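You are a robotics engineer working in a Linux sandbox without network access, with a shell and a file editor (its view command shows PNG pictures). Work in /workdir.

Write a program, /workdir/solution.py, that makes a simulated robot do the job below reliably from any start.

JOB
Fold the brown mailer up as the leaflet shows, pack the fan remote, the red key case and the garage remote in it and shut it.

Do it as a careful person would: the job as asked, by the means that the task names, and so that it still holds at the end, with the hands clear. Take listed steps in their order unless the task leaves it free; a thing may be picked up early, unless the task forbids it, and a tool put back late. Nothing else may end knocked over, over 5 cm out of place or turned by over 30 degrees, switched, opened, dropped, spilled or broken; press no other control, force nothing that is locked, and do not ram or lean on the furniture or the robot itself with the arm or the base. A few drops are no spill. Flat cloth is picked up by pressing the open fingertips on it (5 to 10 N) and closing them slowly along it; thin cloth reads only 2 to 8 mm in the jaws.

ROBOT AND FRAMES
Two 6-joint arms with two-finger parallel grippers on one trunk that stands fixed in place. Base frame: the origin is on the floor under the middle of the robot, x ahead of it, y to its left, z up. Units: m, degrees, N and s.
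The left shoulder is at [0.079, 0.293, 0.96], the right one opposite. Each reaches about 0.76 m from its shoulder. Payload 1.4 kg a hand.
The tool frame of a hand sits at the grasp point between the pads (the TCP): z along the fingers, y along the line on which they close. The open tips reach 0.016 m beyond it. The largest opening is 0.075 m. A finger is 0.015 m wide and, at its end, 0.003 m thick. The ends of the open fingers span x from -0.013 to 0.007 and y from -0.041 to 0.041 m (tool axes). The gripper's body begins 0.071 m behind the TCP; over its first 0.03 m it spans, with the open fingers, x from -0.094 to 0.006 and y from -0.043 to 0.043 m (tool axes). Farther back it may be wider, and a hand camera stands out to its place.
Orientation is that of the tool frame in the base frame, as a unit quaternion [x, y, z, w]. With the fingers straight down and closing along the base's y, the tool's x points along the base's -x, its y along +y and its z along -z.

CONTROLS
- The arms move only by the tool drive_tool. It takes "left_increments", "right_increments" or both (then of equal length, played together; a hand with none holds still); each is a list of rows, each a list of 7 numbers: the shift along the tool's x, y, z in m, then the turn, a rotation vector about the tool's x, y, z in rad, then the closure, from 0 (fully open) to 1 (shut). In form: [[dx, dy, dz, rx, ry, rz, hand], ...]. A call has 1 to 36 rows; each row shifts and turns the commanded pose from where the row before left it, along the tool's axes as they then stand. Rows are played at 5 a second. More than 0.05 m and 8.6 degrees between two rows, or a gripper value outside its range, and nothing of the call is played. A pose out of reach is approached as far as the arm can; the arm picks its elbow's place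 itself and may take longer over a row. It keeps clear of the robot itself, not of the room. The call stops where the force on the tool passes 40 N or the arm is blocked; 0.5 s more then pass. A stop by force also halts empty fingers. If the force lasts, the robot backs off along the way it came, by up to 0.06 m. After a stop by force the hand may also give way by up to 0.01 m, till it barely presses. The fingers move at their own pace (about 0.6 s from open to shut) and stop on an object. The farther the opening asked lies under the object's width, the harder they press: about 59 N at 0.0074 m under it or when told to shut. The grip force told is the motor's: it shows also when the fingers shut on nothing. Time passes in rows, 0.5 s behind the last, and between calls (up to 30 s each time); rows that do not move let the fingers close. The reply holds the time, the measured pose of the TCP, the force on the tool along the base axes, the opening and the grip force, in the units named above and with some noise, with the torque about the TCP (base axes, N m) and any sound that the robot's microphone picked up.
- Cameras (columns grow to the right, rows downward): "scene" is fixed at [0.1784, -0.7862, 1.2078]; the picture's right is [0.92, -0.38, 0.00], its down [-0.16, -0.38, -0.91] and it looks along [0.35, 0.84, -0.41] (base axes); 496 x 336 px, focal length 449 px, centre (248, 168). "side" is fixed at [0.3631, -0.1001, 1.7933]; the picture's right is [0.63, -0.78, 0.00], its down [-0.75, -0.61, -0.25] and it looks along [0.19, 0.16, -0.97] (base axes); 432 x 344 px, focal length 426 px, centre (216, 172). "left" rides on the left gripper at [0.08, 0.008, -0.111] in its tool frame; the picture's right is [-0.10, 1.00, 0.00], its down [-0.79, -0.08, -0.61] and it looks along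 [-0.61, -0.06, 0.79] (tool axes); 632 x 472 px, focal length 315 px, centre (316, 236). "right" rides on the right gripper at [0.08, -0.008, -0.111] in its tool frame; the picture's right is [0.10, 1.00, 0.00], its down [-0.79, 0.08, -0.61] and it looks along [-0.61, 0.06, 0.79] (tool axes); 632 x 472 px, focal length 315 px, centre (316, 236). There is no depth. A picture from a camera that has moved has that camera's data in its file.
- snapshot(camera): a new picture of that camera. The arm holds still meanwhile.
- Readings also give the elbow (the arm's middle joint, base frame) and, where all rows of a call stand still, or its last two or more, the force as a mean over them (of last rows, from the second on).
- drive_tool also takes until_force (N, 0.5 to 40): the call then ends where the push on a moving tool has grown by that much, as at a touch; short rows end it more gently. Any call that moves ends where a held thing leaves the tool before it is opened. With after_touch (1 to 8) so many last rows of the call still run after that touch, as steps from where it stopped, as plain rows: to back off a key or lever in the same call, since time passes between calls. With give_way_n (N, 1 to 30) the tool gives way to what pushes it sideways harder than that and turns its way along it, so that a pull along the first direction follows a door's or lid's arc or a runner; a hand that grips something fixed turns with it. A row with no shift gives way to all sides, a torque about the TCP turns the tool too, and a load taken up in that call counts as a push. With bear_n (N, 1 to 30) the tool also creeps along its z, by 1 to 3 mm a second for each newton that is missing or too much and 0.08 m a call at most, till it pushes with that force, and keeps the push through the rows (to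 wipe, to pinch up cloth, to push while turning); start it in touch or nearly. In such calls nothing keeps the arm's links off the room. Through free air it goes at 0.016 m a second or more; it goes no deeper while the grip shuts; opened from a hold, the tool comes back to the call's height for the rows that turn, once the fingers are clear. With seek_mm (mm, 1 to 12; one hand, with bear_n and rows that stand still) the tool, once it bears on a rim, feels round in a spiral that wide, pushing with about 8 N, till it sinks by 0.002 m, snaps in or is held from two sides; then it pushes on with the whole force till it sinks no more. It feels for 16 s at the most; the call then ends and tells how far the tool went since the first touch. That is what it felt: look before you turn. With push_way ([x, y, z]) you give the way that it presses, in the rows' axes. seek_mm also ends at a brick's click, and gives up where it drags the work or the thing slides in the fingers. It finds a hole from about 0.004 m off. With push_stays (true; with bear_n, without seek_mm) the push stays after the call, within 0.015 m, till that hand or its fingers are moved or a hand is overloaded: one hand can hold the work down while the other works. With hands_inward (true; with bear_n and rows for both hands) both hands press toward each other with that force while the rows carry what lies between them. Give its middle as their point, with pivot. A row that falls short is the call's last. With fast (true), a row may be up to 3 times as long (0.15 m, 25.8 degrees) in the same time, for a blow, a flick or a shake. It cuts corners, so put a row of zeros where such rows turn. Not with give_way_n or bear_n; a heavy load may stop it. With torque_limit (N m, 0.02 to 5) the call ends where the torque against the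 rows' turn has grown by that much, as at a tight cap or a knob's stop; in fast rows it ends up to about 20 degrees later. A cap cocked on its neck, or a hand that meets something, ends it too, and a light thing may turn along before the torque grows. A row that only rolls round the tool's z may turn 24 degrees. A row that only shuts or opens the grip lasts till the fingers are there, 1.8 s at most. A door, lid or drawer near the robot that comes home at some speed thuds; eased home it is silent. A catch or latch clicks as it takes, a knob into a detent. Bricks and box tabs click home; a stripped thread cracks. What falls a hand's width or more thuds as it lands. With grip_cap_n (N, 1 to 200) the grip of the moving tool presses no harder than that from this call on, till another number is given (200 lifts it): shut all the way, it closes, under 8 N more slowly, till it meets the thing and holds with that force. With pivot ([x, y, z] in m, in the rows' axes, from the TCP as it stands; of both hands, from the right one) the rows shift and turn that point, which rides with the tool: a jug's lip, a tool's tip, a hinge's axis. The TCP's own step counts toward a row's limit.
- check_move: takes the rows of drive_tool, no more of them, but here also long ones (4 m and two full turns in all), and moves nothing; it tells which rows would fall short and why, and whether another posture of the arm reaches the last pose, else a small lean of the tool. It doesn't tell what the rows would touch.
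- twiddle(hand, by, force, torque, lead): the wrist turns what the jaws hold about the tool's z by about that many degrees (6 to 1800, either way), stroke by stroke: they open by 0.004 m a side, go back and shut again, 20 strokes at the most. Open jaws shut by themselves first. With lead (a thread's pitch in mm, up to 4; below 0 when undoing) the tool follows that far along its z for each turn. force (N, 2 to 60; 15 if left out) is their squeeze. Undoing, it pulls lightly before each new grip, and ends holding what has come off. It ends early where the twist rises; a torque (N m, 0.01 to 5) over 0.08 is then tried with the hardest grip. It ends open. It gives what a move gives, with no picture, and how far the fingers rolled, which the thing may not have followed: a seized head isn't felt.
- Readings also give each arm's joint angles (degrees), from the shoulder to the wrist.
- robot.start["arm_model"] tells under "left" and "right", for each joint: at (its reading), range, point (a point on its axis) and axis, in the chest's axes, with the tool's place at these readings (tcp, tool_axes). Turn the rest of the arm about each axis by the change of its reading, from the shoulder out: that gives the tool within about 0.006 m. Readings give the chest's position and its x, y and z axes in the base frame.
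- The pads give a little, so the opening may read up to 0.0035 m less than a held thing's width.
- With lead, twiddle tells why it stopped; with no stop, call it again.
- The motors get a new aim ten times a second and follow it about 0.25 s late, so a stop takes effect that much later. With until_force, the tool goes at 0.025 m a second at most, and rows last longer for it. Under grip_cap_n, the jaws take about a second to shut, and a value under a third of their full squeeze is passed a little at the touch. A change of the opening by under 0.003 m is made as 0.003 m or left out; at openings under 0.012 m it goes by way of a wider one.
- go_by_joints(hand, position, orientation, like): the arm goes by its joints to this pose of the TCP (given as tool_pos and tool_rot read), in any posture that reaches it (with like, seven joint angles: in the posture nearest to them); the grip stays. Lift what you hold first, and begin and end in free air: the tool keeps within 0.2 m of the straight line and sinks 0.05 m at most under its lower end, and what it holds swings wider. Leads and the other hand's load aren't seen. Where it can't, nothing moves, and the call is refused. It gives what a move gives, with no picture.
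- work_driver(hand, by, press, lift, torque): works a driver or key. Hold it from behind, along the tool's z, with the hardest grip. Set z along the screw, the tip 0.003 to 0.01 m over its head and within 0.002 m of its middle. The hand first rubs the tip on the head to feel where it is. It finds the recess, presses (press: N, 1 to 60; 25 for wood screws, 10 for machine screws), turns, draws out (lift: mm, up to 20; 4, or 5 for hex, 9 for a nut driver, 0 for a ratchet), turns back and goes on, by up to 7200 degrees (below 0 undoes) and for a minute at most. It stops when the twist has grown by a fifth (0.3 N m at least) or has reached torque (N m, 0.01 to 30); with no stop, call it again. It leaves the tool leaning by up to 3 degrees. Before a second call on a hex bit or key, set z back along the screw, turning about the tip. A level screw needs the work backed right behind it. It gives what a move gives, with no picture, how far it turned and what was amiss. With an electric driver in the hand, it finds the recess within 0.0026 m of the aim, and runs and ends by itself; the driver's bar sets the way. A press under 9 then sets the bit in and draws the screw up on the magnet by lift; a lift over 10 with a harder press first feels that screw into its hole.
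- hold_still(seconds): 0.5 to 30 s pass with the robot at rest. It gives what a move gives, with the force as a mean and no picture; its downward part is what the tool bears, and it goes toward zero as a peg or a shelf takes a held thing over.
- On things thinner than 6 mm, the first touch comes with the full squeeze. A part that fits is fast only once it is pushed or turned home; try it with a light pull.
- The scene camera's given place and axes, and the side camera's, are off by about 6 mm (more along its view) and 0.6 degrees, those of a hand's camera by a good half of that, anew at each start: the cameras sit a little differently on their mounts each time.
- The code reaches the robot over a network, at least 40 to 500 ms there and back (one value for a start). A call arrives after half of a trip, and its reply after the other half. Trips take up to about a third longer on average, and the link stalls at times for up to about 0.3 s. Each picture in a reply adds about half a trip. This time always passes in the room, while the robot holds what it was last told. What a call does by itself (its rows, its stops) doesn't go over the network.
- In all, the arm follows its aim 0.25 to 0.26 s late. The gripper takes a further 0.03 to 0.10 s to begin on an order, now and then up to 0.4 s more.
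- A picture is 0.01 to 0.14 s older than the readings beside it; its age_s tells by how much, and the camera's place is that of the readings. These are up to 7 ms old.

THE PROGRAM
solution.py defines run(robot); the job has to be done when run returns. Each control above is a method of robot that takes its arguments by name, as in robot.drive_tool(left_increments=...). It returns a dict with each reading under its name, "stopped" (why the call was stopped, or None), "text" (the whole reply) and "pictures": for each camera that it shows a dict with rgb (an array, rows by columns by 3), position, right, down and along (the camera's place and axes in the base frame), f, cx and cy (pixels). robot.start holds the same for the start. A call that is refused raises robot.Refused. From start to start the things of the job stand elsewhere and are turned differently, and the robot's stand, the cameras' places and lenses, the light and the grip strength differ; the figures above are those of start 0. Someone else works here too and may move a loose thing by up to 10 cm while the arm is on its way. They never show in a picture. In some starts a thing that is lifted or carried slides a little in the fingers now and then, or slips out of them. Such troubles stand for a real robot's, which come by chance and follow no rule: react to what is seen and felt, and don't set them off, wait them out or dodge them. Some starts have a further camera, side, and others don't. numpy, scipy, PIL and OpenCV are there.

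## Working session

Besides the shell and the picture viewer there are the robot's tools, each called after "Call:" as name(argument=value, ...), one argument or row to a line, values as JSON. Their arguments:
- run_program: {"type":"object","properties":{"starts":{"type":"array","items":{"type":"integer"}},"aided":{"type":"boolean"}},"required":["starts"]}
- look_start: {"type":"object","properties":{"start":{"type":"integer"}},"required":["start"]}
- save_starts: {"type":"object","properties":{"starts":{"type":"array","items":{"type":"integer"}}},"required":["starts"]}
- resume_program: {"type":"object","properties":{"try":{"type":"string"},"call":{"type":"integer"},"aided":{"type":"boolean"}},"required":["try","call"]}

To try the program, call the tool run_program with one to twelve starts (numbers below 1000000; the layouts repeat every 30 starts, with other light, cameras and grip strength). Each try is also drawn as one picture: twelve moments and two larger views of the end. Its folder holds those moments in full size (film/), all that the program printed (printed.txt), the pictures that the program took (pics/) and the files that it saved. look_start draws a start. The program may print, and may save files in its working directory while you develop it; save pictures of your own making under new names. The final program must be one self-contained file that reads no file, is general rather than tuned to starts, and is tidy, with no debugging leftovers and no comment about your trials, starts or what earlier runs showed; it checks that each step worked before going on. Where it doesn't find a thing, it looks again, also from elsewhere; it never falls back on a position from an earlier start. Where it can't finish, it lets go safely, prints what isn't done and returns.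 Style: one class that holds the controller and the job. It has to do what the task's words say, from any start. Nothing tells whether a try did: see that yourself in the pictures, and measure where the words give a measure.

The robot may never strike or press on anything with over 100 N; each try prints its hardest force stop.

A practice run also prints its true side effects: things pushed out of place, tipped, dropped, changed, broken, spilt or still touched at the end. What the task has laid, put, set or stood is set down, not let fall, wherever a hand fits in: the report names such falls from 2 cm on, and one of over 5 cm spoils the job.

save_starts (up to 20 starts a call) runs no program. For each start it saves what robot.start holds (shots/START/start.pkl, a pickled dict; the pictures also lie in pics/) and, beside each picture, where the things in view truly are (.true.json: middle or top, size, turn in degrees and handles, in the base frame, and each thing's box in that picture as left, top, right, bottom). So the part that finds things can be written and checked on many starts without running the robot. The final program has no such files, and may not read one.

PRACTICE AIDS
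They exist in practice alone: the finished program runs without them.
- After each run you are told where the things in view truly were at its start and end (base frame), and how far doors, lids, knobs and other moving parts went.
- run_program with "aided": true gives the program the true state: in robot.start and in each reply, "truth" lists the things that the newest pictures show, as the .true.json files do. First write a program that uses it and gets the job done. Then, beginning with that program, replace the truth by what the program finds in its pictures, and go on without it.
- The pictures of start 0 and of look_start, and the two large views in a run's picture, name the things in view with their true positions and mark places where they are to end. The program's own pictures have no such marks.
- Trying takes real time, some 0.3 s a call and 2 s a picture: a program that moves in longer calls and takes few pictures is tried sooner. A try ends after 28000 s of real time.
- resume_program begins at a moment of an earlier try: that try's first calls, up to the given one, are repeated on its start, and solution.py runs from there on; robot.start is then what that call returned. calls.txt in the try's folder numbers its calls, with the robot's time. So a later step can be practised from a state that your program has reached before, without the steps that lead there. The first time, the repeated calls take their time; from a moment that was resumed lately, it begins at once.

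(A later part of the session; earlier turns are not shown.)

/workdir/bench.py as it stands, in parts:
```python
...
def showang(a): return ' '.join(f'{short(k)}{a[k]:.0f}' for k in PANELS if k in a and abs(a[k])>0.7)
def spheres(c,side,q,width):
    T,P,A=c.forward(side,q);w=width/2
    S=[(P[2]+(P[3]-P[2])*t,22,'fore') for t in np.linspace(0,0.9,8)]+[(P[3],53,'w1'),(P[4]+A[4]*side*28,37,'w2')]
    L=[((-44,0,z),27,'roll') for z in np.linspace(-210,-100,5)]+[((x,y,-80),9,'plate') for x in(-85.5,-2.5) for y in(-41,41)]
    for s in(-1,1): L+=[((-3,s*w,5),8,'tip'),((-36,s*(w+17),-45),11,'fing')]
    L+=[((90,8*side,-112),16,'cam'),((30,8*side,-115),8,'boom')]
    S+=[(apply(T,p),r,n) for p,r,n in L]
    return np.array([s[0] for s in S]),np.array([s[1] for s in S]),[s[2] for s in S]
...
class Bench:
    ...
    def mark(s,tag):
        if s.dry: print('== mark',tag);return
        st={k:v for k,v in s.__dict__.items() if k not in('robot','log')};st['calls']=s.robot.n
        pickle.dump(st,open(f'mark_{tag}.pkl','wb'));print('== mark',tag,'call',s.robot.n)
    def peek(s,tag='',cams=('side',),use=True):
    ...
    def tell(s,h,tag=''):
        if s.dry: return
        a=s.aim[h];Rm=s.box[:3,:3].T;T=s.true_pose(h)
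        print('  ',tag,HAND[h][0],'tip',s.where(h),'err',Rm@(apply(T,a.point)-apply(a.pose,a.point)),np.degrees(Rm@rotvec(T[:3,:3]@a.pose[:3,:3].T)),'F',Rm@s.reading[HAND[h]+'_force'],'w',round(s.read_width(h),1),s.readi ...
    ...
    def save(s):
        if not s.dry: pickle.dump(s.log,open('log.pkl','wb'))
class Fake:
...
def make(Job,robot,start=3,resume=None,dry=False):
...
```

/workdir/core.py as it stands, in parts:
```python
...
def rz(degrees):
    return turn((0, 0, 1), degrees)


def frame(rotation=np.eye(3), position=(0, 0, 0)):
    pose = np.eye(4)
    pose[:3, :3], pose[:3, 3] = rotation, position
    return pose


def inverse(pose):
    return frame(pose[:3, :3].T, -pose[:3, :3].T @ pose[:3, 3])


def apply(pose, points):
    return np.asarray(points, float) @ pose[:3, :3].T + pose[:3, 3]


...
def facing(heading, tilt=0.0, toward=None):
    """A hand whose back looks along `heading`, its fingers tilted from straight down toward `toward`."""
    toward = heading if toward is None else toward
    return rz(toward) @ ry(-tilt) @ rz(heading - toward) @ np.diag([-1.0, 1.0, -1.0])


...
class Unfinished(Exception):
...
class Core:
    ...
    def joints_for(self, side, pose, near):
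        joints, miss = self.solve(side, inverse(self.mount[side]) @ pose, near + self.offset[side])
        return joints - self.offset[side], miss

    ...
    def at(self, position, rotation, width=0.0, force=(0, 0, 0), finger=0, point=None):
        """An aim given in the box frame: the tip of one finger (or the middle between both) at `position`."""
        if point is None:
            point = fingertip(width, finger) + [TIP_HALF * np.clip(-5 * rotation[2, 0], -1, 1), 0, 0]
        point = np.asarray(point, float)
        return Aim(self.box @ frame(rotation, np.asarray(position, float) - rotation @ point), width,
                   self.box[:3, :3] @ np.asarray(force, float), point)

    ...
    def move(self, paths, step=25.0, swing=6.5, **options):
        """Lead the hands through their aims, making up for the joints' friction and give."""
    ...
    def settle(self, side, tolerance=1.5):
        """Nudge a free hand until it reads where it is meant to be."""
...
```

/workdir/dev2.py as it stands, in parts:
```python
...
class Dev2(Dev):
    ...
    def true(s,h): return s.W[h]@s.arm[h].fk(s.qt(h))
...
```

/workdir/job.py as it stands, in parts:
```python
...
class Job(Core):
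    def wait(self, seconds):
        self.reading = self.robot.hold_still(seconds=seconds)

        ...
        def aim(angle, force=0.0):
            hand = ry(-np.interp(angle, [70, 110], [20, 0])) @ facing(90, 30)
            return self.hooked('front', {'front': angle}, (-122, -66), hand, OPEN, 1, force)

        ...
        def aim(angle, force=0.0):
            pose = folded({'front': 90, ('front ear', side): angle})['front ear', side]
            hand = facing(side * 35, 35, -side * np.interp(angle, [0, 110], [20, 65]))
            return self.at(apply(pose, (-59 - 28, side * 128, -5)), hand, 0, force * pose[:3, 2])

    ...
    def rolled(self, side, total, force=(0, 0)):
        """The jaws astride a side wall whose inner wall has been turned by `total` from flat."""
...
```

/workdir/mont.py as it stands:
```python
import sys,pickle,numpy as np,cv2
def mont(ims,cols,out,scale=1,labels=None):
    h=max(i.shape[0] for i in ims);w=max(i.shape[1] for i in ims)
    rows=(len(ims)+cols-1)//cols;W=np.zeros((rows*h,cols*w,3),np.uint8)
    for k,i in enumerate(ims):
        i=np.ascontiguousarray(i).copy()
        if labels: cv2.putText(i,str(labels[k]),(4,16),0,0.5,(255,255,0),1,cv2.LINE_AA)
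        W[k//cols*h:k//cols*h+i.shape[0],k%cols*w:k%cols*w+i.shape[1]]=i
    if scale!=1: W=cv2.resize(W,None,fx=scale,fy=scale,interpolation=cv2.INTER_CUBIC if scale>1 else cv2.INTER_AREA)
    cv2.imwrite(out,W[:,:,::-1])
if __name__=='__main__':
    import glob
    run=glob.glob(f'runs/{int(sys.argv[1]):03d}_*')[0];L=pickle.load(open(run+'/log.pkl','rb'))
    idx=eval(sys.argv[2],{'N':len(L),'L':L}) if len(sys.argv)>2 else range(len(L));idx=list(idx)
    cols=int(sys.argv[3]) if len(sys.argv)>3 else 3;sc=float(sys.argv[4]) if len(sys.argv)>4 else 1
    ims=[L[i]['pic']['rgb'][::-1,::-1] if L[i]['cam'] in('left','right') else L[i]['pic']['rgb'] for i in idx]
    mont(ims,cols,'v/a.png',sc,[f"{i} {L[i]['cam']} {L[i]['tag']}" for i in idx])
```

```bash
cd /workdir && cat job.py && cat bench.py && cat solution.py
```

```text
from core import *

UP = np.array([0.0, 0.0, 1.0])


def raised(aim, by):
    return aim._replace(pose=frame(position=by * UP) @ aim.pose, force=np.zeros(3))


def backed(aim, by):
    return aim._replace(pose=aim.pose @ frame(position=(0, 0, -by)), force=np.zeros(3))


class Job(Core):
    def wait(self, seconds):
        self.reading = self.robot.hold_still(seconds=seconds)

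    def park(self, side):
        self.move({side: self.at((-70, side * 230, 170), facing(-30 * side, 20), OPEN)})

    def hold_floor(self, side, x=0.0, y=35.0, press=20.0):
        hand = facing(-90 * side, 35)
        self.move({side: self.at((x, side * y, 110), hand, 50)})
        self.move({side: self.at((x, side * y, 15), hand, 50)})
        self.move({side: [self.at((x, side * y, 1), hand, 50), self.at((x, side * y, 2), hand, 50, -press * UP)]}, step=6)

    def withdraw(self, side, by=90.0):
        self.move({side: [raised(self.aim[side], 0), raised(self.aim[side], by)]})

    def pinch_up(self, side, hand, crease, outward, length, angle, end, ahead=18):
        """Take a panel between its crease and its edge and tip it up about the crease."""
        crease, outward = np.array([*crease, 0.0]), np.array([*outward, 0.0])
        axis, finger, press = np.cross(outward, UP), -np.sign(hand[:, 1] @ outward), 15.0
        tilt = max(-2.5, angle - ahead)
        span = length * np.cos(np.radians(angle - tilt))
        wide = OPEN if tilt < 0 else span + 11

        def inner(inside, height, tilt, width, force=0.0):
            return self.at(crease - inside * outward + height * UP, turn(axis, tilt) @ hand, width, -force * UP, finger)

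        def landed(width, height, force=0.0):
            aim = inner(9 - (wide - width) / 2 if tilt < 0 else 5, height + 2, tilt, width, force)
            return aim._replace(point=aim.point - [0, finger * 14 * (tilt < 0), 0])

        self.move({side: [raised(backed(landed(wide, 7), 30), 35), backed(landed(wide, 7), 30)]}, grip_cap_n=200)
        self.move({side: landed(wide, 7)}, step=12)
        self.settle(side)
        self.move({side: [landed(wide, -1), landed(wide, 0.5, press)]}, step=4)
        self.move({side: [landed(width, 0.5, press) for width in (*np.linspace(wide, span, 4)[1:], span, span)]})
        self.move({side: [landed(span, 0.5, press)._replace(width=span - 18)] * 4}, grip_cap_n=11)
        width = self.read_width(side)
        inside = (crease - self.where(side, inner(0, 0, tilt, width).point)) @ outward
        self.note(f'w {width:.1f} inside {inside:.1f}')
        self.move({side: [inner(inside, 2, t, width, press)._replace(width=span - 18) for t in (tilt, end)]}, swing=3)
        self.wait(3)
        self.note(f'w {self.read_width(side):.1f}', look=True)
        opened = min(OPEN, width + 14)
        self.move({side: [inner(inside, 2, end, width, press * 0.7)._replace(width=opened)] * 3}, grip_cap_n=200)
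        self.move({side: inner(inside, 2, end, width)._replace(width=opened)})
        self.move({side: [backed(self.aim[side], 35), raised(backed(self.aim[side], 35), 35)]})

    def hooked(self, panel, angles, edge, hand, width, finger, force, slope=0.0, depth=13.0):
        """A finger under a panel's edge or, once the panel has passed it, its tip on the panel's outer face."""
        pose = folded({**self.angles, **angles})[panel]
        normal, way = pose[:3, 2], hand @ rx(slope) @ UP
        outward = pose[:3, :3] @ np.cross(UP, PANELS[panel][2])
        passed = max(0.0, way @ normal)
        way = way - passed * (normal + outward)
        tip = apply(pose, (*edge, CARD / 2)) - CARD * normal + depth * way / np.linalg.norm(way)
        return self.at(tip, hand, width, force * normal, finger)

    def raise_front(self):
        def aim(angle, force=0.0):
            hand = ry(-np.interp(angle, [70, 110], [20, 0])) @ facing(90, 30)
            return self.hooked('front', {'front': angle}, (-122, -66), hand, OPEN, 1, force)

        start = aim(self.angles['front'])
        start = start._replace(pose=frame(position=self.box[:3, :3] @ (-15, 0, 0)) @ start.pose)
        self.move({RIGHT: [raised(start, 60), start]})
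        self.hold_floor(LEFT, x=10)
        angles = np.linspace(self.angles['front'], 114, 16)
        self.move({RIGHT: [aim(angle, angle / 20) for angle in angles]}, step=12)
        self.wait(6)
        self.note('front', look=True)
        self.move({RIGHT: [aim(angle, max(0, angle - 70) / 8) for angle in np.linspace(114, 50, 8)]}, step=12)
        self.withdraw(RIGHT)

    def hold_front(self, side, y=30.0, press=12.0):
        hand = facing(-90 * side, 22)
        self.move({side: [self.at((-72, side * y, z), hand, OPEN) for z in (110, 12)]})
        self.move({side: [self.at((-59, side * y, 10), hand, 20), self.at((-59, side * y, 10), hand, 0),
                          self.at((-59, side * y, 10), hand, 0)]}, step=3, grip_cap_n=25)
        self.move({side: [self.at((-59, side * y, 2), hand, 0), self.at((-59, side * y, 2), hand, 0, -press * UP)]}, step=4)

    def let_go_front(self, side):
        aim = self.aim[side]
        self.move({side: [aim._replace(width=OPEN)] * 4}, grip_cap_n=200)
        self.move({side: raised(self.aim[side], 10)})
        self.move({side: [self.at((-75, self.where(side)[1], z), facing(-90 * side, 22), OPEN) for z in (20, 100)]})

    def fold_front_ear(self, side):
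        def aim(angle, force=0.0):
            pose = folded({'front': 90, ('front ear', side): angle})['front ear', side]
            hand = facing(side * 35, 35, -side * np.interp(angle, [0, 110], [20, 65]))
            return self.at(apply(pose, (-59 - 28, side * 128, -5)), hand, 0, force * pose[:3, 2])

        self.move({side: [raised(aim(-35), 90), aim(-35)]})
        force = 0
        for a, b in ((-35, 20), (20, 50), (50, 80), (80, 112), (112, 112)):
            more = force + (b - max(a, 0)) * 0.05
            self.move({side: [aim(x, f) for x, f in zip(np.linspace(a, b, 4), np.linspace(force, more, 4))]}, step=12)
            lag, extra = self.lag(side, folded({'front': 90, ('front ear', side): b})['front ear', side][:3, 2])
            force = float(np.clip(more + extra, 0, 10))
            self.note(f'{b} F {more:.1f} lag {lag:.1f} -> {force:.1f}', look=True)
        self.wait(5)
        self.move({side: [aim(angle, f) for angle, f in ((100, force / 2), (75, 0), (50, 0))]}, step=12)
        self.withdraw(side)

    def raise_side(self, side):
        hand = rx(-48 * side) @ facing(0, 20)

        def aim(out, height, push=0.0):
            return self.at((0, side * out, height), hand, 0, (0, -side * push, 0.4 * push), -side)

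        self.move({side: [aim(238, 90), aim(238, 10)]})
        self.settle(side)
        self.move({side: [aim(216, 10), aim(204, 24, 1), aim(186, 36, 1)]}, step=8)
        self.note('lifted', look=True)
        self.move({side: [aim(160, 42, 1.5), aim(135, 45, 2)]}, step=10)
        self.note('lifted', look=True)
        self.move({side: [aim(110, 47, 3), aim(88, 47, 4)]}, step=10)
        self.wait(5)
        self.note('pushed', look=True)
        self.move({side: [aim(105, 47, 1), aim(135, 45), backed(aim(135, 45), 40)]})

    def rolled(self, side, total, force=(0, 0)):
        """The jaws astride a side wall whose inner wall has been turned by `total` from flat."""
        bend = (total - 90) / 2
        pose = folded({('outer', side): 90, ('top', side): bend, ('inner', side): bend})['inner', side]
        tip = apply(pose, (0, side * 205, -1.5))
        lean = np.interp(total, [120, 150, 180, 210, 240, 270], [55, 50, 30, 15, 5, 0])
        width = (94.7 - side * tip[1]) / np.cos(np.radians(lean)) - 1.5 if total >= 150 else 62
        return self.at(tip, rx(-lean * side) @ facing(0, 25), width, (0, -side * force[0], -force[1]), -side)
"development wrapper: truth, logs, checkpoints, offline dry runs"
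import pickle,json,glob,os,sys
from core import *
np.set_printoptions(precision=1,suppress=True,linewidth=170)
OFF={3:{1:[0.51,-0.31,1.04,-2.05,0.21,0.42,-1.6,0.3,3.2,0.96,-0.52],-1:[-0.88,-0.58,0.9,3.96,-1.88,1.69,18.6,-0.2,-0.6,-0.83,0.03]},
     8:{1:[0.15,-0.02,0.53,1.26,0.92,1.82,6.2,-2.2,0.2,0.72,-0.58],-1:[0.35,-1.02,1.47,-1.47,1.46,-1.88,0,4.4,-0.9,-0.45,-0.29]}}
NAMES={'front wall':'front','back wall':'back','lid':'lid','tuck flap':'flap'}
for s_,n_ in HAND.items():
    for a_,b_ in (('front ear','front ear'),('back ear','back ear'),('outer wall','outer'),('wall top','top'),('inner wall','inner'),('lid wing','wing')): NAMES[f'{n_} {a_}']=(b_,s_)
def short(k): return {'front':'FW','back':'BW','lid':'LID','flap':'TF'}[k] if isinstance(k,str) else 'LR'[k[1]<0]+{'front ear':'FE','back ear':'BE','outer':'O','top':'T','inner':'I','wing':'W'}[k[0]]
def showang(a): return ' '.join(f'{short(k)}{a[k]:.0f}' for k in PANELS if k in a and abs(a[k])>0.7)
def spheres(c,side,q,width):
    T,P,A=c.forward(side,q);w=width/2
    S=[(P[2]+(P[3]-P[2])*t,22,'fore') for t in np.linspace(0,0.9,8)]+[(P[3],53,'w1'),(P[4]+A[4]*side*28,37,'w2')]
    L=[((-44,0,z),27,'roll') for z in np.linspace(-210,-100,5)]+[((x,y,-80),9,'plate') for x in(-85.5,-2.5) for y in(-41,41)]
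    for s in(-1,1): L+=[((-3,s*w,5),8,'tip'),((-36,s*(w+17),-45),11,'fing')]
    L+=[((90,8*side,-112),16,'cam'),((30,8*side,-115),8,'boom')]
    S+=[(apply(T,p),r,n) for p,r,n in L]
    return np.array([s[0] for s in S]),np.array([s[1] for s in S]),[s[2] for s in S]
def hand_points(side,width):
    P=[];N=[]
    for f in(-1,1):
        for t in np.linspace(0.15,1,10):
            for u in np.linspace(0,1,5):
                for v in(0,1): P.append([4-u*(12+67*t),f*(width/2+v*(3+23*t)),16-76*t]);N.append(f'fing{f:+d}')
    for x in np.linspace(-94,6,8):
        for y in np.linspace(-43,43,7):
            for z in(-71,-100): P.append([x,y,z]);N.append('plate')
    for z in np.linspace(-100,-200,6):
        for a in np.arange(0,6.28,0.7): P.append([-44+29*np.cos(a),29*np.sin(a),z]);N.append('motor')
    for x in np.linspace(6,80,8): P.append([x,8*side,-115]);N.append('boom')
    for d in np.r_[np.eye(3),-np.eye(3)]: P.append(np.array([88,8*side,-114])+12*d);N.append('cam')
    return np.array(P),N
def panel_gap(P,angles):
    "distance of points (box frame) to each panel"
    out={}
    for k,T in folded(angles).items():
        X=apply(inverse(T),P);poly=np.array(PANELS[k][3],float);a=poly;b=np.roll(poly,-1,0);e=b-a
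        d=X[:,None,:2]-a;t=np.clip((d*e).sum(2)/(e*e).sum(1),0,1);dist=np.linalg.norm(d-t[...,None]*e,axis=2).min(1)
        ins=(((a[:,1]>X[:,None,1])!=(b[:,1]>X[:,None,1]))&(d[...,0]<e[:,0]*d[...,1]/np.where(e[:,1]==0,1e-9,e[:,1]))).sum(1)%2==1
        out[k]=np.hypot(np.where(ins,0,dist),X[:,2]-1.5)-1.5
    return out
class Counter:
    def __init__(s,robot,n=0): s.r=robot;s.n=n;s.start=robot.start;s.Refused=getattr(robot,'Refused',RuntimeError)
    def __getattr__(s,k):
        f=getattr(s.r,k)
        def g(**a):
            s.n+=1;r=f(**a)
            if r.get('stopped'): print('  STOP',s.n,r['stopped'])
            for l in r.get('text','').split('\n'):
                if 'sound' in l or 'heard' in l or 'out of reach' in l: print('  !',s.n,l[:200])
            return r
        return g
class Bench:
    dry=False
    def begin(s,robot,start,resume=None):
        s.log=[];s.worst={};s.truth={}
        if resume:
            run,tag=resume;st=pickle.load(open(glob.glob(f'/workdir/runs/{run:03d}_*/mark_{tag}.pkl')[0],'rb'));n=st.pop('calls');st.pop('dry',0);st.pop('settle',0);s.__dict__.update(st);s.robot=Counter(robot,n)
            if s.dry: robot.T={h:s.command[h].copy() for h in SIDES}
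            return
        s.base_init(Counter(robot))
        if start in OFF:
            for h in SIDES:
                o=OFF[start][h];p=s.chain[h]['points'][0];s.offset[h]=np.radians(o[:6]);s.mount[h]=frame(position=p+o[6:9])@frame(spin(np.radians(o[9:]+[0])))@frame(position=-p);s.take_over(h)
            s.peek('start')
    def mark(s,tag):
        if s.dry: print('== mark',tag);return
        st={k:v for k,v in s.__dict__.items() if k not in('robot','log')};st['calls']=s.robot.n
        pickle.dump(st,open(f'mark_{tag}.pkl','wb'));print('== mark',tag,'call',s.robot.n)
    def peek(s,tag='',cams=('side',),use=True):
        if s.dry:
            if tag!='start': print('  --',tag,showang(s.angles))
            return
        a={};m=None
        for c in cams:
            r=s.robot.snapshot(camera=c);tr={t['name']:t for t in r.get('truth') or []};s.truth.update(tr)
            s.log.append(dict(tag=tag,cam=c,pic=r['pictures'][c],r={k:v for k,v in s.reading.items() if k not in('pictures','text')},truth=r.get('truth'),call=s.robot.n))
            a.update({NAMES[k[13:]]:t['now'] for k,t in tr.items() if 'now' in t and k[13:] in NAMES});m=tr.get('brown mailer',m)
        if use:
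            s.angles.update(a)
            if m: s.box=frame(rz(m['yaw']+90),[m['centre'][0]*1000,m['centre'][1]*1000,TABLE])
        print('  [%d]'%(len(s.log)-1),tag,'t',s.reading['t'],showang(a),'|',m and (m['centre'],m['yaw']+90,m['tilt']))
    def note(s,text,look=False):
        print('   ',text,end='' if look else '\n')
        if look: s.peek('',('side','scene'))
    def look(s,tag=''): s.peek(tag)
    def tell(s,h,tag=''):
        if s.dry: return
        a=s.aim[h];Rm=s.box[:3,:3].T;T=s.true_pose(h)
        print('  ',tag,HAND[h][0],'tip',s.where(h),'err',Rm@(apply(T,a.point)-apply(a.pose,a.point)),np.degrees(Rm@rotvec(T[:3,:3]@a.pose[:3,:3].T)),'F',Rm@s.reading[HAND[h]+'_force'],'w',round(s.read_width(h),1),s.reading[HAND[h]+'_grasp_force'])
    def low(s,key,v,what):
        if key not in s.worst or v<s.worst[key][0]: s.worst[key]=(v,what)
    def note_miss(s,h,q,miss):
        if miss>2: s.low('UNREACH',-miss,(HAND[h],np.degrees(q).round()))
        lim=s.chain[h]['range'];m=np.degrees(np.minimum(q-lim[:,0],lim[:,1]-q))
        if m.min()<4: s.low('LIMIT',m.min(),(HAND[h],int(m.argmin())))
    def note_step(s):
        S={h:spheres(s,h,s.joints[h],s.aim[h].width) for h in SIDES};(p,r,n),(p2,r2,n2)=S[1],S[-1]
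        D=np.linalg.norm(p[:,None]-p2,axis=2)-r[:,None]-r2;i,j=np.unravel_index(D.argmin(),D.shape)
        if D.min()<15: s.low('HANDS',D.min(),(n[i],n2[j]))
        for h,(p,r,n) in S.items():
            d=np.linalg.norm(np.maximum(np.abs(p-[-40,0,827.5])-[200,433,27.5],0),axis=1)-r
            if d.min()<15: s.low('PLATFORM',d.min(),(HAND[h],n[d.argmin()]))
            if s.dry:
                P,N=hand_points(h,s.aim[h].width);P=apply(inverse(s.box)@s.aim[h].pose,P);z=np.where([k[0]=='f' for k in N],99,P[:,2])
                if z.min()<10: s.low('TABLE',z.min(),(HAND[h],N[z.argmin()]))
                for k,d in panel_gap(P,s.angles).items():
                    if d.min()<3: s.low(f'touch {HAND[h][0]} '+('floor' if k=='floor' else short(k)),d.min(),N[d.argmin()])
    def drive(s,rows,**kw):
        if s.worst: print('  WARN',s.robot.n+1,'; '.join(f'{k} {v[0]:.0f} {v[1]}' for k,v in s.worst.items()));s.worst={}
        return super().drive(rows,**kw)
    def save(s):
        if not s.dry: pickle.dump(s.log,open('log.pkl','wb'))
class Fake:
    "offline stand-in: goes exactly where it is told"
    def __init__(s,start=3):
        s.start=pickle.load(open(f'/workdir/shots/{start}/start.pkl','rb'));s.r=dict(s.start,stopped=None,text='')
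        s.T={h:frame(Rotation.from_quat(s.r[HAND[h]+'_tool_rot']).as_matrix(),1000*np.array(s.r[HAND[h]+'_tool_pos'])) for h in SIDES}
    def drive_tool(s,**k):
        for h,n in HAND.items():
            for row in k.get(n+'_increments',[]):
                assert np.linalg.norm(row[:3])<0.05 and np.linalg.norm(row[3:6])<np.radians(8.6),row
                s.T[h]=s.T[h]@frame(spin(row[3:6]),1000*np.array(row[:3]));s.r[n+'_grip_width']=0.075*(1-row[6]) if k.get('grip_cap_n',200)>100 else s.r[n+'_grip_width']
            s.r[n+'_tool_pos']=s.T[h][:3,3]/1000;s.r[n+'_tool_rot']=Rotation.from_matrix(s.T[h][:3,:3]).as_quat()
        return dict(s.r)
    def hold_still(s,**k): return dict(s.r)
def make(Job,robot,start=3,resume=None,dry=False):
    class B(Bench,Job):
        def __init__(s): pass
        def base_init(s,r): Job.__init__(s,r)
    b=B();b.dry=dry
    b.begin(robot,start,resume)
    if dry: b.settle=lambda *a,**k:None;b.true_pose=lambda h,j=None:b.aim[h].pose
    if dry and not resume: b.box=frame(position=(400,0,TABLE))
    return b
import sys; sys.path.insert(0,'/workdir')
from bench import *
from job import *
def run(robot,dry=False):
    d=make(Job,robot,3,resume=(32,'rolled'),dry=dry)
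    try: job(d)
    finally: d.save()
def job(d):
    k=d.rolled(-1,270,(0,3))._replace(width=0)
    d.move({-1:[k]*3},grip_cap_n=25);d.wait(6);d.tell(-1);d.peek('hard')
    d.move({-1:[d.rolled(-1,c,(1,1)) for c in np.linspace(270,180,10)]},step=6,swing=4);d.peek('180')
    for a,b in ((180,210),(210,235),(235,255),(255,270)):
        d.move({-1:[d.rolled(-1,c,(1,2)) for c in np.linspace(a,b,4)]},step=6,swing=4);d.peek(f'{b}')
    d.move({1:d.at((-59,47,6),facing(-90,38),0,(0,0,-8))},swing=3);d.peek('L lean')
    def drag(out,down,w=16,lean=-9): return d.at((0,-83.5,16),rx(lean)@facing(0,25),w,(0,-out,-down),1)
    d.move({-1:[drag(2,0)]*3},grip_cap_n=10);d.tell(-1);d.peek('lean')
    for out,down in ((5,6),(8,12),(11,18),(14,24)):
        d.move({-1:[drag(out,down,8)]*3});d.tell(-1);d.peek(f'{out} {down}')
    d.move({-1:[drag(0,0,8),drag(0,0,40),drag(0,0,60),drag(0,0,60),drag(0,0,60)]});d.withdraw(-1);d.note('free',True)
if __name__=='__main__': run(Fake(),True)
```

```bash
cd /workdir; cat runs/033_start3/printed.txt; ls runs; cat pm.py; ls v
```

```text
    r tip [ -0.7 -84.2  23.7] err [-0.7 -0.9  0.9] [-0.8  0.5  0. ] F [-1.2 -0.3  4.1] w 8.5 24.3
  [0] hard t 373.4 FW88 BW24 RFE90 RBE3 RO90 RT57 RI122 | ([0.428, -0.034, 0.741], 3.0, 0)
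  [1] 180 t 377.8 FW88 BW24 RFE88 RBE3 RO78 RT34 RI83 | ([0.427, -0.035, 0.742], 3.0, 0)
  [2] 210 t 380.4 FW88 BW24 RFE89 RBE3 RO84 RT37 RI95 | ([0.427, -0.035, 0.741], 3.0, 0)
  [3] 235 t 382.4 FW88 BW24 RFE89 RBE3 RO88 RT41 RI107 | ([0.427, -0.035, 0.741], 3.0, 0)
  [4] 255 t 384.3 FW88 BW24 RFE90 RBE3 RO90 RT45 RI122 | ([0.427, -0.035, 0.741], 3.0, 0)
  [5] 270 t 386.3 FW88 BW24 RFE90 RBE3 RO90 RT54 RI124 | ([0.427, -0.035, 0.741], 3.0, 0)
  STOP 213 stopped in row 1 (right hand): the held thing left the tool; the commanded pose is now the measured one
  [6] L lean t 387.9 FW88 BW24 RFE90 RBE3 RO90 RT57 RI122 | ([0.428, -0.035, 0.742], 3.0, 0)
  WARN 215 HANDS -16 ('w2', 'w2')
    r tip [ -3.2 -84.2  22.1] err [-3.2 -0.7  6.1] [ 1.3  0.6 -0.5] F [-2.3 -0.1  1.3] w 16.3 1.1
  [7] lean t 389.9 FW88 BW24 RFE90 RBE3 RO90 RT53 RI122 | ([0.428, -0.036, 0.742], 2.0, 0)
  WARN 217 HANDS -21 ('w2', 'w2')
  STOP 217 stopped in row 2 (right hand): the held thing left the tool; the commanded pose is now the measured one
  ! 217 right hand out of reach, approached as far as the arm can: row 1 (row 1: the arm would meet the other arm; short by 0.01 m and 2.0 degrees)
    r tip [  5.2 -92.1  26.2] err [0. 0. 0.] [0. 0. 0.] F [-0.4  2.  -0.3] w 13.3 3.1
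  [8] 5 6 t 391.5 FW88 BW24 RFE90 RBE3 RO90 RT55 RI121 | ([0.43, -0.036, 0.742], 2.0, 0)
  WARN 219 HANDS -20 ('w2', 'w2')
  ! 219 right hand out of reach, approached as far as the arm can: row 1 (row 1: the arm would meet the other arm; short by 0.015 m and 3.0 degrees)
    r tip [  3.6 -90.9  26.1] err [0. 0. 0.] [0. 0. 0.] F [-1.4 -1.5  0.6] w 11.8 4.8
  [9] 8 12 t 392.9 FW88 BW24 RFE90 RBE3 RO90 RT57 RI121 | ([0.43, -0.036, 0.742], 3.0, 0)
  WARN 221 HANDS -19 ('w2', 'w2')
  ! 221 right hand out of reach, approached as far as the arm can: row 1 (row 1: the arm would meet the other arm; short by 0.016 m and 3.0 degrees)
    r tip [  2.  -91.   26.1] err [0. 0. 0.] [0. 0. 0.] F [-1.2 -1.9  0.5] w 11.8 4.2
  [10] 11 18 t 394.2 FW88 BW24 RFE90 RBE3 RO90 RT58 RI121 | ([0.43, -0.035, 0.742], 3.0, 0)
  WARN 223 HANDS -20 ('w2', 'w2')
  ! 223 right hand out of reach, approached as far as the arm can: row 1 (row 1: the arm would meet the other arm; short by 0.015 m and 4.0 degrees)
    r tip [  1.9 -92.   26.1] err [0. 0. 0.] [0. 0. 0.] F [-0.9 -1.5  0.3] w 11.8 3.8
  [11] 14 24 t 395.6 FW88 BW24 RFE90 RBE3 RO90 RT58 RI121 | ([0.43, -0.035, 0.742], 3.0, 0)
  WARN 225 HANDS -20 ('w2', 'w2')
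  ! 225 right hand out of reach, approached as far as the arm can: row 1 (row 1: the arm would meet the other arm; short by 0.012 m and 4.0 degrees)
  WARN 226 HANDS -6 ('w2', 'w2')
    free  [13]  t 399.8 FW89 BW24 LO2 LT7 LI4 RFE90 RBE3 RO90 RT48 RI124 | ([0.437, -0.06, 0.78], 0.0, 14)
003_start0
004_start0
005_start3
005_start8
006_start3
006_start8
007_start3
008_start3
009_start3
010_start3
011_start3
012_start3
013_start3
014_start3
015_start3
016_start3
017_start3
018_start3
019_start3
020_start3
021_start3
022_start3
023_start3
024_start3
025_start3
026_start3
027_start3
028_start3
029_start3
030_start3
031_start3
032_start3
033_start3
import sys,glob,cv2,numpy as np
from mont import mont
# pm.py RUN "idx" cols scale [crop]
run=glob.glob(f'runs/{int(sys.argv[1]):03d}_*')[0];F=sorted(f for f in glob.glob(run+'/pics/*.png') if not f.split('/')[-1].startswith('000'))
idx=list(eval(sys.argv[2],{'N':len(F)}));sc=float(sys.argv[4]);ims=[]
for i in idx:
    im=cv2.imread(F[i])[...,::-1]
    if 'left' in F[i] or 'right' in F[i]: im=im[::-1,::-1]
    if len(sys.argv)>5:
        c=eval(sys.argv[5]);c=c.get(F[i].split('_')[-1][:-4]) if isinstance(c,dict) else c
        if c: im=im[c[1]:c[3],c[0]:c[2]]
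    im=(255*(im/255.)**0.75).astype('uint8')
    ims.append(cv2.resize(np.ascontiguousarray(im),None,fx=sc,fy=sc,interpolation=cv2.INTER_CUBIC if sc>1 else cv2.INTER_AREA))
mont(ims,int(sys.argv[3]),'v/a.png',1,[f"{i} "+F[i].split('/')[-1][:-4] for i in idx])
a.png
b.png
s0_left.png
s0_right.png
s0_scene.png
s0_side.png
scenes0.png
scenes1.png
sides0.png
sides1.png
```

View /workdir/start0/pics/000_scene.png

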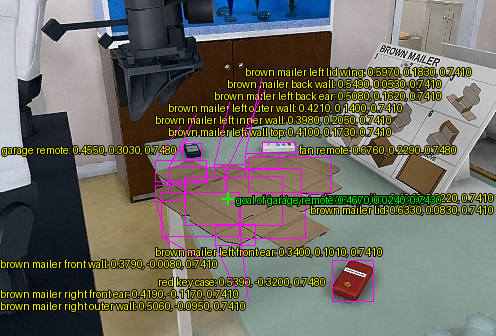

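```bash
cd /workdir && cat reach.py && cat > s1.py <<'E'
from bench import *
from job import *
d=make(Job,Fake(),3,resume=(32,'rolled'),dry=True)
print(d.box[:3,3], showang(d.angles))
def gap(aims):
    S={};out=[]
    for h,a in aims.items():
        q,m=d.joints_for(h,a.pose,d.joints[h]); lim=d.chain[h]['range']
        if m>1: return -999
        if np.degrees(np.minimum(q-lim[:,0],lim[:,1]-q)).min()<4: return -998
        S[h]=spheres(d,h,q,a.width)
    (p,r,n),(p2,r2,n2)=S[1],S[-1]
    return (np.linalg.norm(p[:,None]-p2,axis=2)-r[:,None]-r2).min()
for rxp,rt in ((0,25),(-25,25),(-25,40)):
    R=d.at((rxp,-84,22),facing(0,rt),9,finger=1)
    res=[]
    for head in range(-140,90,20):
        for tilt in (20,35,50,60):
            for tow in range(-150,-30,20):
                res.append((gap({1:d.at((45,-88,69),facing(head,tilt,tow),0),-1:R}),head,tilt,tow))
    res.sort(reverse=True);print(rxp,rt,[tuple(round(x) for x in r) for r in res[:6]],[tuple(round(x) for x in r) for r in res if r[2]<=35][:3])
E
python3 s1.py; python3 - <<'E'
import json
t=json.load(open('/workdir/shots/3/pics/000_side.true.json'))
for x in (t if isinstance(t,list) else t['things'])[:6]: print(x)
E
```

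```text
from bench import *
d=make(Core,Fake(),3,dry=True)
for h in SIDES: d.offset[h]*=0;d.mount[h]=np.eye(4)
def ok(s,aim):
    p=aim.pose[:3,3]-d.chain[s]['points'][0];q=np.array([np.arctan2(p[1],p[0])*d.chain[s]['axes'][0][2],0.7,1.6,0.8,1.57,0])
    q,m=d.solve(s,aim.pose,q);q,m=d.solve(s,aim.pose,q);lim=d.chain[s]['range']
    return m<1 and np.degrees(np.minimum(q-lim[:,0],lim[:,1]-q)).min()>5 and q[2]>np.radians(15),np.degrees(q).round()
if __name__=='__main__':
  for x0 in (370,400,430):
    d.box=frame(position=(x0,0,TABLE))
    for y in (-40,-70):
        out=[]
        for lean in (0,15,30,40):
            best=0
            for t in range(0,90,3):
                g,q=ok(-1,d.at((-60,y,3),ry(t)@facing(90,lean),60,finger=-1))
                if not g: break
                best=t;qb=q
            out.append((lean,best))
        print(x0,y,out,qb)
[428. -34. 740.] FW88 BW24 RFE90 RBE3 RO90 RT46 RI127
0 25 [(32, 20, 60, -110), (30, 40, 60, -90), (20, -80, 60, -110), (16, 0, 35, -90), (16, 40, 60, -110), (15, 20, 60, -90)] [(16, 0, 35, -90), (12, 0, 35, -70), (10, 20, 35, -70)]
-25 25 [(39, 20, 60, -90), (39, 20, 60, -110), (33, -80, 60, -110), (32, 20, 50, -90), (30, 0, 60, -90), (30, 60, 60, -110)] [(25, -20, 35, -90), (22, 0, 35, -90), (16, -20, 35, -70)]
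-25 40 [(70, 60, 60, -110), (65, 60, 50, -110), (65, -80, 60, -110), (59, -100, 60, -110), (57, -20, 60, -90), (56, -100, 50, -110)] [(36, -20, 35, -90), (33, -20, 35, -70), (29, -60, 35, -90)]
{'name': 'brown mailer', 'centre': [0.422, -0.046, 0.741], 'size': [0.186, 0.118, 0.003], 'yaw': -88.0, 'tilt': 0, 'foot_top_z': [0.74, 0.743], 'box': [174, 164, 246, 209]}
{'name': 'fan remote', 'centre': [0.529, 0.18, 0.748], 'size': [0.04, 0.088, 0.017], 'yaw': -78.0, 'tilt': 0, 'foot_top_z': [0.74, 0.757], 'box': [286, 209, 310, 246]}
{'name': 'brown mailer inside', 'top': [0.426, -0.046, 0.743], 'size': [0.142, 0.091], 'yaw': -88.0}
{'name': 'red key case', 'centre': [0.342, -0.4, 0.748], 'size': [0.042, 0.082, 0.017], 'yaw': 69.0, 'tilt': 0, 'foot_top_z': [0.74, 0.757], 'box': [65, 139, 93, 170]}
{'name': 'garage remote', 'centre': [0.316, 0.246, 0.748], 'size': [0.04, 0.072, 0.017], 'yaw': 164.0, 'tilt': 0, 'foot_top_z': [0.74, 0.757], 'box': [304, 139, 333, 160]}
{'name': 'brown mailer right front ear', 'centre': [0.337, -0.165, 0.741], 'handles': [[0.342, -0.186, 0.741]], 'moves': 'turns', 'axis': [-1.0, -0.04, 0.0], 'pivot': [0.334, -0.139, 0.741], 'now': -0.0, 'shut_open': [90.0, 0.0], 'box': [156, 145, 176, 165]}
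```

```bash
cd /workdir && python3 - <<'E'
import json,numpy as np
from core import *
t=json.load(open('/workdir/shots/3/pics/000_side.true.json'))
B=inverse(frame(rz(2),(422,-46,740)))
for x in t:
    if 'handles' in x: print(x['name'][13:], apply(B,np.array(x['centre'])*1000).round(), apply(B,np.array(x['handles'])*1000).round(), apply(B,np.array(x['pivot'])*1000).round(),x['shut_open'])
E
cat > solution.py <<'E'
import sys; sys.path.insert(0,'/workdir')
from bench import *
from job import *
def run(robot,dry=False):
    d=make(Job,robot,3,resume=(32,'rolled'),dry=dry)
    try: job(d)
    finally: d.save()
def go(d,paths,**k):
    for _ in range(3):
        if d.move(paths,**k): return
        if 'left the tool' not in (d.reading['stopped'] or ''): raise Unfinished('stop')
        paths={h:[p[-1]]*2 if isinstance(p,list) else [p]*2 for h,p in paths.items()}
def job(d):
    k=d.rolled(-1,270,(0,3))._replace(width=0)
    go(d,{-1:[k]*3},grip_cap_n=25);d.peek('hard')
    a=d.aim[1];go(d,{1:[a._replace(width=30)]*4},grip_cap_n=200);d.peek('L open');d.wait(5);d.peek('5s');d.tell(1)
    go(d,{-1:[k]*3},grip_cap_n=8);d.tell(-1);d.peek('8N');d.wait(5);d.peek('5s')
    go(d,{1:[d.at((-66,30,12),facing(-90,22),60)]*3})
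    go(d,{-1:[k._replace(width=13)]*4},grip_cap_n=200);d.tell(-1);d.peek('13mm');d.wait(3);d.peek('3s',('side','scene','right'))
    go(d,{1:[d.at((-59,30,10),facing(-90,22),w) for w in (40,20,0,0,0)]},grip_cap_n=25);d.peek('regrip')
    go(d,{-1:[k]*5},grip_cap_n=10);d.tell(-1);d.peek('10N')
    a=d.aim[1];go(d,{1:[a._replace(width=40)]*4},grip_cap_n=200)
    go(d,{1:[d.at((-62,40,110),facing(-90,22),40)]});d.peek('L away')
    H=facing(0,38,-90)
    go(d,{1:[d.at((20,20,130),facing(-40,30,-90),0),d.at((42,-80,100),H,0),d.at((42,-87,78),H,0)]});d.settle(1);d.tell(1);d.peek('over',('side','scene','left'));d.mark('over')
    go(d,{1:d.at((42,-87,69),H,0)},step=4)
    for f in (5,10,15,20,25,30,35):
        go(d,{1:d.at((42,-87,68),H,0,(0,0,-f))});d.wait(2);d.tell(1);d.peek(f'{f}N')
    d.peek('pressed',('scene','left'))
    go(d,{1:[d.at((42,-87,69),H,0),d.at((42,-60,110),H,0)]});d.peek('off')
    go(d,{-1:[k._replace(width=50)]*4},grip_cap_n=200);d.peek('R open',('side','scene'))
if __name__=='__main__': run(Fake(),True)
E
python3 solution.py | grep -E "HANDS|UNREACH|LIMIT|PLATF|TABLE|Err"
```

```text
  WARN 205 HANDS -2 ('w2', 'w2'); touch r RFE -1 fing-1; touch r RO 1 fing-1; touch r RT -1 fing-1; touch r RI -1 fing+1
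  WARN 206 HANDS -2 ('w2', 'w2'); touch r RO 2 fing-1; touch r RT 2 fing-1; touch r RI -1 fing+1
  WARN 208 HANDS -2 ('w2', 'w2'); touch r RO 2 fing-1; touch r RT 2 fing-1; touch r RI -1 fing+1; touch l FW -1 fing-1
  WARN 209 HANDS -2 ('w2', 'w2'); touch l FW -1 fing-1; touch r RFE -1 fing-1; touch r RO 1 fing-1; touch r RT -1 fing-1; touch r RI -1 fing+1
  WARN 210 HANDS -2 ('w2', 'w2'); touch r RFE -1 fing-1; touch r RO 1 fing-1; touch r RT -1 fing-1; touch r RI -1 fing+1
  WARN 211 HANDS -5 ('w2', 'w2'); touch r RFE -1 fing-1; touch r RO 1 fing-1; touch r RT -1 fing-1; touch r RI -1 fing+1
  WARN 212 HANDS -2 ('plate', 'w2'); touch r RFE -1 fing-1; touch r RO 1 fing-1; touch r RT -1 fing-1; touch r RI -1 fing+1
  WARN 213 HANDS 10 ('plate', 'plate'); touch r RFE -1 fing-1; touch r RO 1 fing-1; touch r RT -1 fing-1; touch r RI -1 fing+1
  WARN 214 HANDS 9 ('plate', 'plate'); touch r RFE -1 fing-1; touch r RO 1 fing-1; touch r RT -1 fing-1; touch r RI -1 fing+1
  WARN 216 HANDS 9 ('plate', 'plate'); touch r RFE -1 fing-1; touch r RO 1 fing-1; touch r RT -1 fing-1; touch r RI -1 fing+1
  WARN 218 HANDS 9 ('plate', 'plate'); touch r RFE -1 fing-1; touch r RO 1 fing-1; touch r RT -1 fing-1; touch r RI -1 fing+1
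  WARN 220 HANDS 9 ('plate', 'plate'); touch r RFE -1 fing-1; touch r RO 1 fing-1; touch r RT -1 fing-1; touch r RI -1 fing+1
  WARN 222 HANDS 9 ('plate', 'plate'); touch r RFE -1 fing-1; touch r RO 1 fing-1; touch r RT -1 fing-1; touch r RI -1 fing+1
  WARN 224 HANDS 9 ('plate', 'plate'); touch r RFE -1 fing-1; touch r RO 1 fing-1; touch r RT -1 fing-1; touch r RI -1 fing+1
  WARN 226 HANDS 9 ('plate', 'plate'); touch r RFE -1 fing-1; touch r RO 1 fing-1; touch r RT -1 fing-1; touch r RI -1 fing+1
  WARN 228 HANDS 9 ('plate', 'plate'); touch r RFE -1 fing-1; touch r RO 1 fing-1; touch r RT -1 fing-1; touch r RI -1 fing+1
  WARN 229 HANDS 12 ('plate', 'w2')
```

```bash
cd /workdir && python3 - <<'E'
import json,numpy as np
from core import *
t=json.load(open('/workdir/shots/3/pics/000_side.true.json'))['things']
B=inverse(frame(rz(2),(422,-46,740)))
for x in t:
    if 'handles' in x: print(x['name'][13:], apply(B,np.array(x['centre'])*1000).round(), apply(B,np.array(x['handles'])*1000).round(), apply(B,np.array(x['pivot'])*1000).round(),x['shut_open'])
E
sed -i 's/go(d,{1:\[d.at((-66,30,12),facing(-90,22),60)\]\*3})/go(d,{1:[d.at((-59,33,12),facing(-90,22),70)]*3})/; s/d.at((-59,30,10),facing(-90,22),w)/d.at((-59,33,10),facing(-90,22),w)/; s/d.at((-62,40,110)/d.at((-62,60,110)/' solution.py; python3 solution.py | grep -E "HANDS|UNREACH|LIMIT|PLATF|TABLE|Err" | cut -c1-40 | head -9
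```

```text
right front ear [ -89. -116.    1.] [[ -85. -137.    1.]] [-91. -90.   1.] [90.0, 0.0]
left front ear [-90. 116.   1.] [[-85. 137.   1.]] [-92.  90.   1.] [90.0, 0.0]
left inner wall [ -0. 194.   1.] [[ -0. 217.   1.]] [ -0. 163.   1.] [90.0, 0.0]
right inner wall [   0. -194.    1.] [[   0. -217.    1.]] [   0. -163.    1.] [90.0, 0.0]
right back ear [  89. -116.    1.] [[  85. -136.    1.]] [ 91. -89.   1.] [90.0, 0.0]
  WARN 205 HANDS 0 ('w2', 'w2'); touch r
  WARN 206 HANDS 0 ('w2', 'w2'); touch r
  WARN 208 HANDS 1 ('w2', 'w2'); touch r
  WARN 209 HANDS 1 ('w2', 'w2'); touch l
  WARN 210 HANDS 1 ('w2', 'w2'); touch r
  WARN 211 HANDS 1 ('w2', 'w2'); touch r
  WARN 212 touch r RFE -1 fing-1; touch 
  WARN 213 HANDS 10 ('plate', 'plate'); 
  WARN 214 HANDS 9 ('plate', 'plate'); t
```

Call:
resume_program(
  try="032_start3",
  call=199,
  aided=true,
)

```text
start 3: the program crashed; ended at 368 s after 3 calls; force stops 1, the hardest at 57 N; side effects: parcel right side is still touched; parcel right inner is still touched; picture: runs/034_start3/film.png
truly, at the start (base frame, m): brown mailer middle [0.422, -0.046, 0.741], turned -88.0 degrees; fan remote middle [0.529, 0.18, 0.748], turned -78.0 degrees; brown mailer inside top [0.426, -0.046, 0.743], turned -88.0 degrees; red key case middle [0.342, -0.4, 0.748], turned 69.0 degrees; garage remote middle [0.316, 0.246, 0.748], turned 164.0 degrees; brown mailer right front ear middle [0.337, -0.165, 0.741], turned to -0.0 degrees (shut 90.0, open 0.0); brown mailer front wall middle [0.332, -0.049, 0.741], turned to 0.0 degrees (shut 90.0, open 0.0); brown mailer left front ear middle [0.328, 0.067, 0.741], turned to -0.0 degrees (shut 90.0, open 0.0); brown mailer right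 outer wall middle [0.427, -0.171, 0.741], turned to -0.0 degrees (shut 90.0, open 0.0); brown mailer right wall top middle [0.428, -0.206, 0.741], turned to 0.0 degrees (shut 90.0, open 0.0); brown mailer left wall top middle [0.416, 0.114, 0.741], turned to 0.0 degrees (shut 90.0, open 0.0); brown mailer left outer wall middle [0.417, 0.079, 0.741], turned to -0.0 degrees (shut 90.0, open 0.0); brown mailer left inner wall middle [0.415, 0.148, 0.741], turned to 0.0 degrees (shut 90.0, open 0.0); brown mailer right inner wall middle [0.429, -0.24, 0.741], turned to 0.0 degrees (shut 90.0, open 0.0); brown mailer right back ear middle [0.515, -0.159, 0.741], turned to 0.0 degrees (shut 90.0, open 0.0); brown mailer back wall middle [0.513, -0.042, 0.741], turned to -0.0 degrees (shut 90.0, open 0.0)
truly, at the end (base frame, m): brown mailer middle [0.428, -0.035, 0.742], turned -87.0 degrees; fan remote middle [0.531, 0.181, 0.748], turned -78.0 degrees; brown mailer inside top [0.432, -0.034, 0.743], turned -87.0 degrees; red key case middle [0.342, -0.4, 0.748], turned 69.0 degrees; garage remote middle [0.316, 0.246, 0.748], turned 164.0 degrees; brown mailer right inner wall middle [0.432, -0.122, 0.777], turned to 122.6 degrees (shut 90.0, open 0.0); brown mailer right outer wall middle [0.433, -0.128, 0.773], turned to 90.5 degrees (shut 90.0, open 0.0); brown mailer right wall top middle [0.432, -0.124, 0.806], turned to 56.8 degrees (shut 90.0, open 0.0); brown mailer right front ear middle [0.399, -0.126, 0.773], turned to 89.9 degrees (shut 90.0, open 0.0); brown mailer front wall middle [0.367, -0.038, 0.773], turned to 87.8 degrees (shut 90.0, open 0.0); brown mailer left front ear middle [0.361, 0.078, 0.772], turned to 0.2 degrees (shut 90.0, open 0.0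); brown mailer right back ear middle [0.52, -0.146, 0.755], turned to 3.4 degrees (shut 90.0, open 0.0); brown mailer left outer wall middle [0.421, 0.09, 0.742], turned to 0.0 degrees (shut 90.0, open 0.0); brown mailer left wall top middle [0.419, 0.125, 0.742], turned to -0.0 degrees (shut 90.0, open 0.0); brown mailer back wall middle [0.515, -0.03, 0.754], turned to 23.6 degrees (shut 90.0, open 0.0); brown mailer left inner wall middle [0.417, 0.159, 0.742], turned to -0.0 degrees (shut 90.0, open 0.0)
truly, parts that move: brown mailer right front ear turns from 90 (shut) to 0 (open) degrees: -0 at the start, -0 to 90 on the way, 89.9 at the end; brown mailer front wall turns from 90 (shut) to 0 (open) degrees: 0 at the start, 0 to 87.8 on the way, 87.8 at the end; brown mailer left front ear turns from 90 (shut) to 0 (open) degrees: -0 at the start, -0 to 0.2 on the way, 0.2 at the end; brown mailer right outer wall turns from 90 (shut) to 0 (open) degrees: -0 at the start, -0 to 90.5 on the way, 90.5 at the end; brown mailer right wall top turns from 90 (shut) to 0 (open) degrees: 0 at the start, 0 to 56.8 on the way, 56.8 at the end; brown mailer left wall top turns from 90 (shut) to 0 (open) degrees: 0 at the start, 0 to 0 on the way, -0 at the end; brown mailer left outer wall turns from 90 (shut) to 0 (open) degrees: -0 at the start, -0 to -0 on the way, 0 at the end; brown mailer left inner wall turns from 90 (shut) to 0 (open) degrees: 0 at the start, 0 to 0 on the way, -0 at the end
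  [0] hard t 366.7 FW88 BW24 RFE90 RBE3 RO90 RT56 RI123 | ([0.428, -0.034, 0.741], 3.0, 0)
  STOP 202 stopped in row 1 (left hand): the force on the tool passed its limit at 57 N (the readings are from after the stop); the commanded pose is now the measured one
Traceback (most recent call last):
  File "solution.py", line 6, in run
    try: job(d)
         ~~~^^^
  File "solution.py", line 16, in job
    a=d.aim[1];go(d,{1:[a._replace(width=30)]*4},grip_cap_n=200);d.peek('L open');d.wait(5);d.peek('5s');d.tell(1)
               ~~^^^^^^^^^^^^^^^^^^^^^^^^^^^^^^^^^^^^^^^^^^^^^^^
  File "solution.py", line 11, in go
    if 'left the tool' not in (d.reading['stopped'] or ''): raise Unfinished('stop')
                                                            ^^^^^^^^^^^^^^^^^^^^^^^^
core.Unfinished: stop
```

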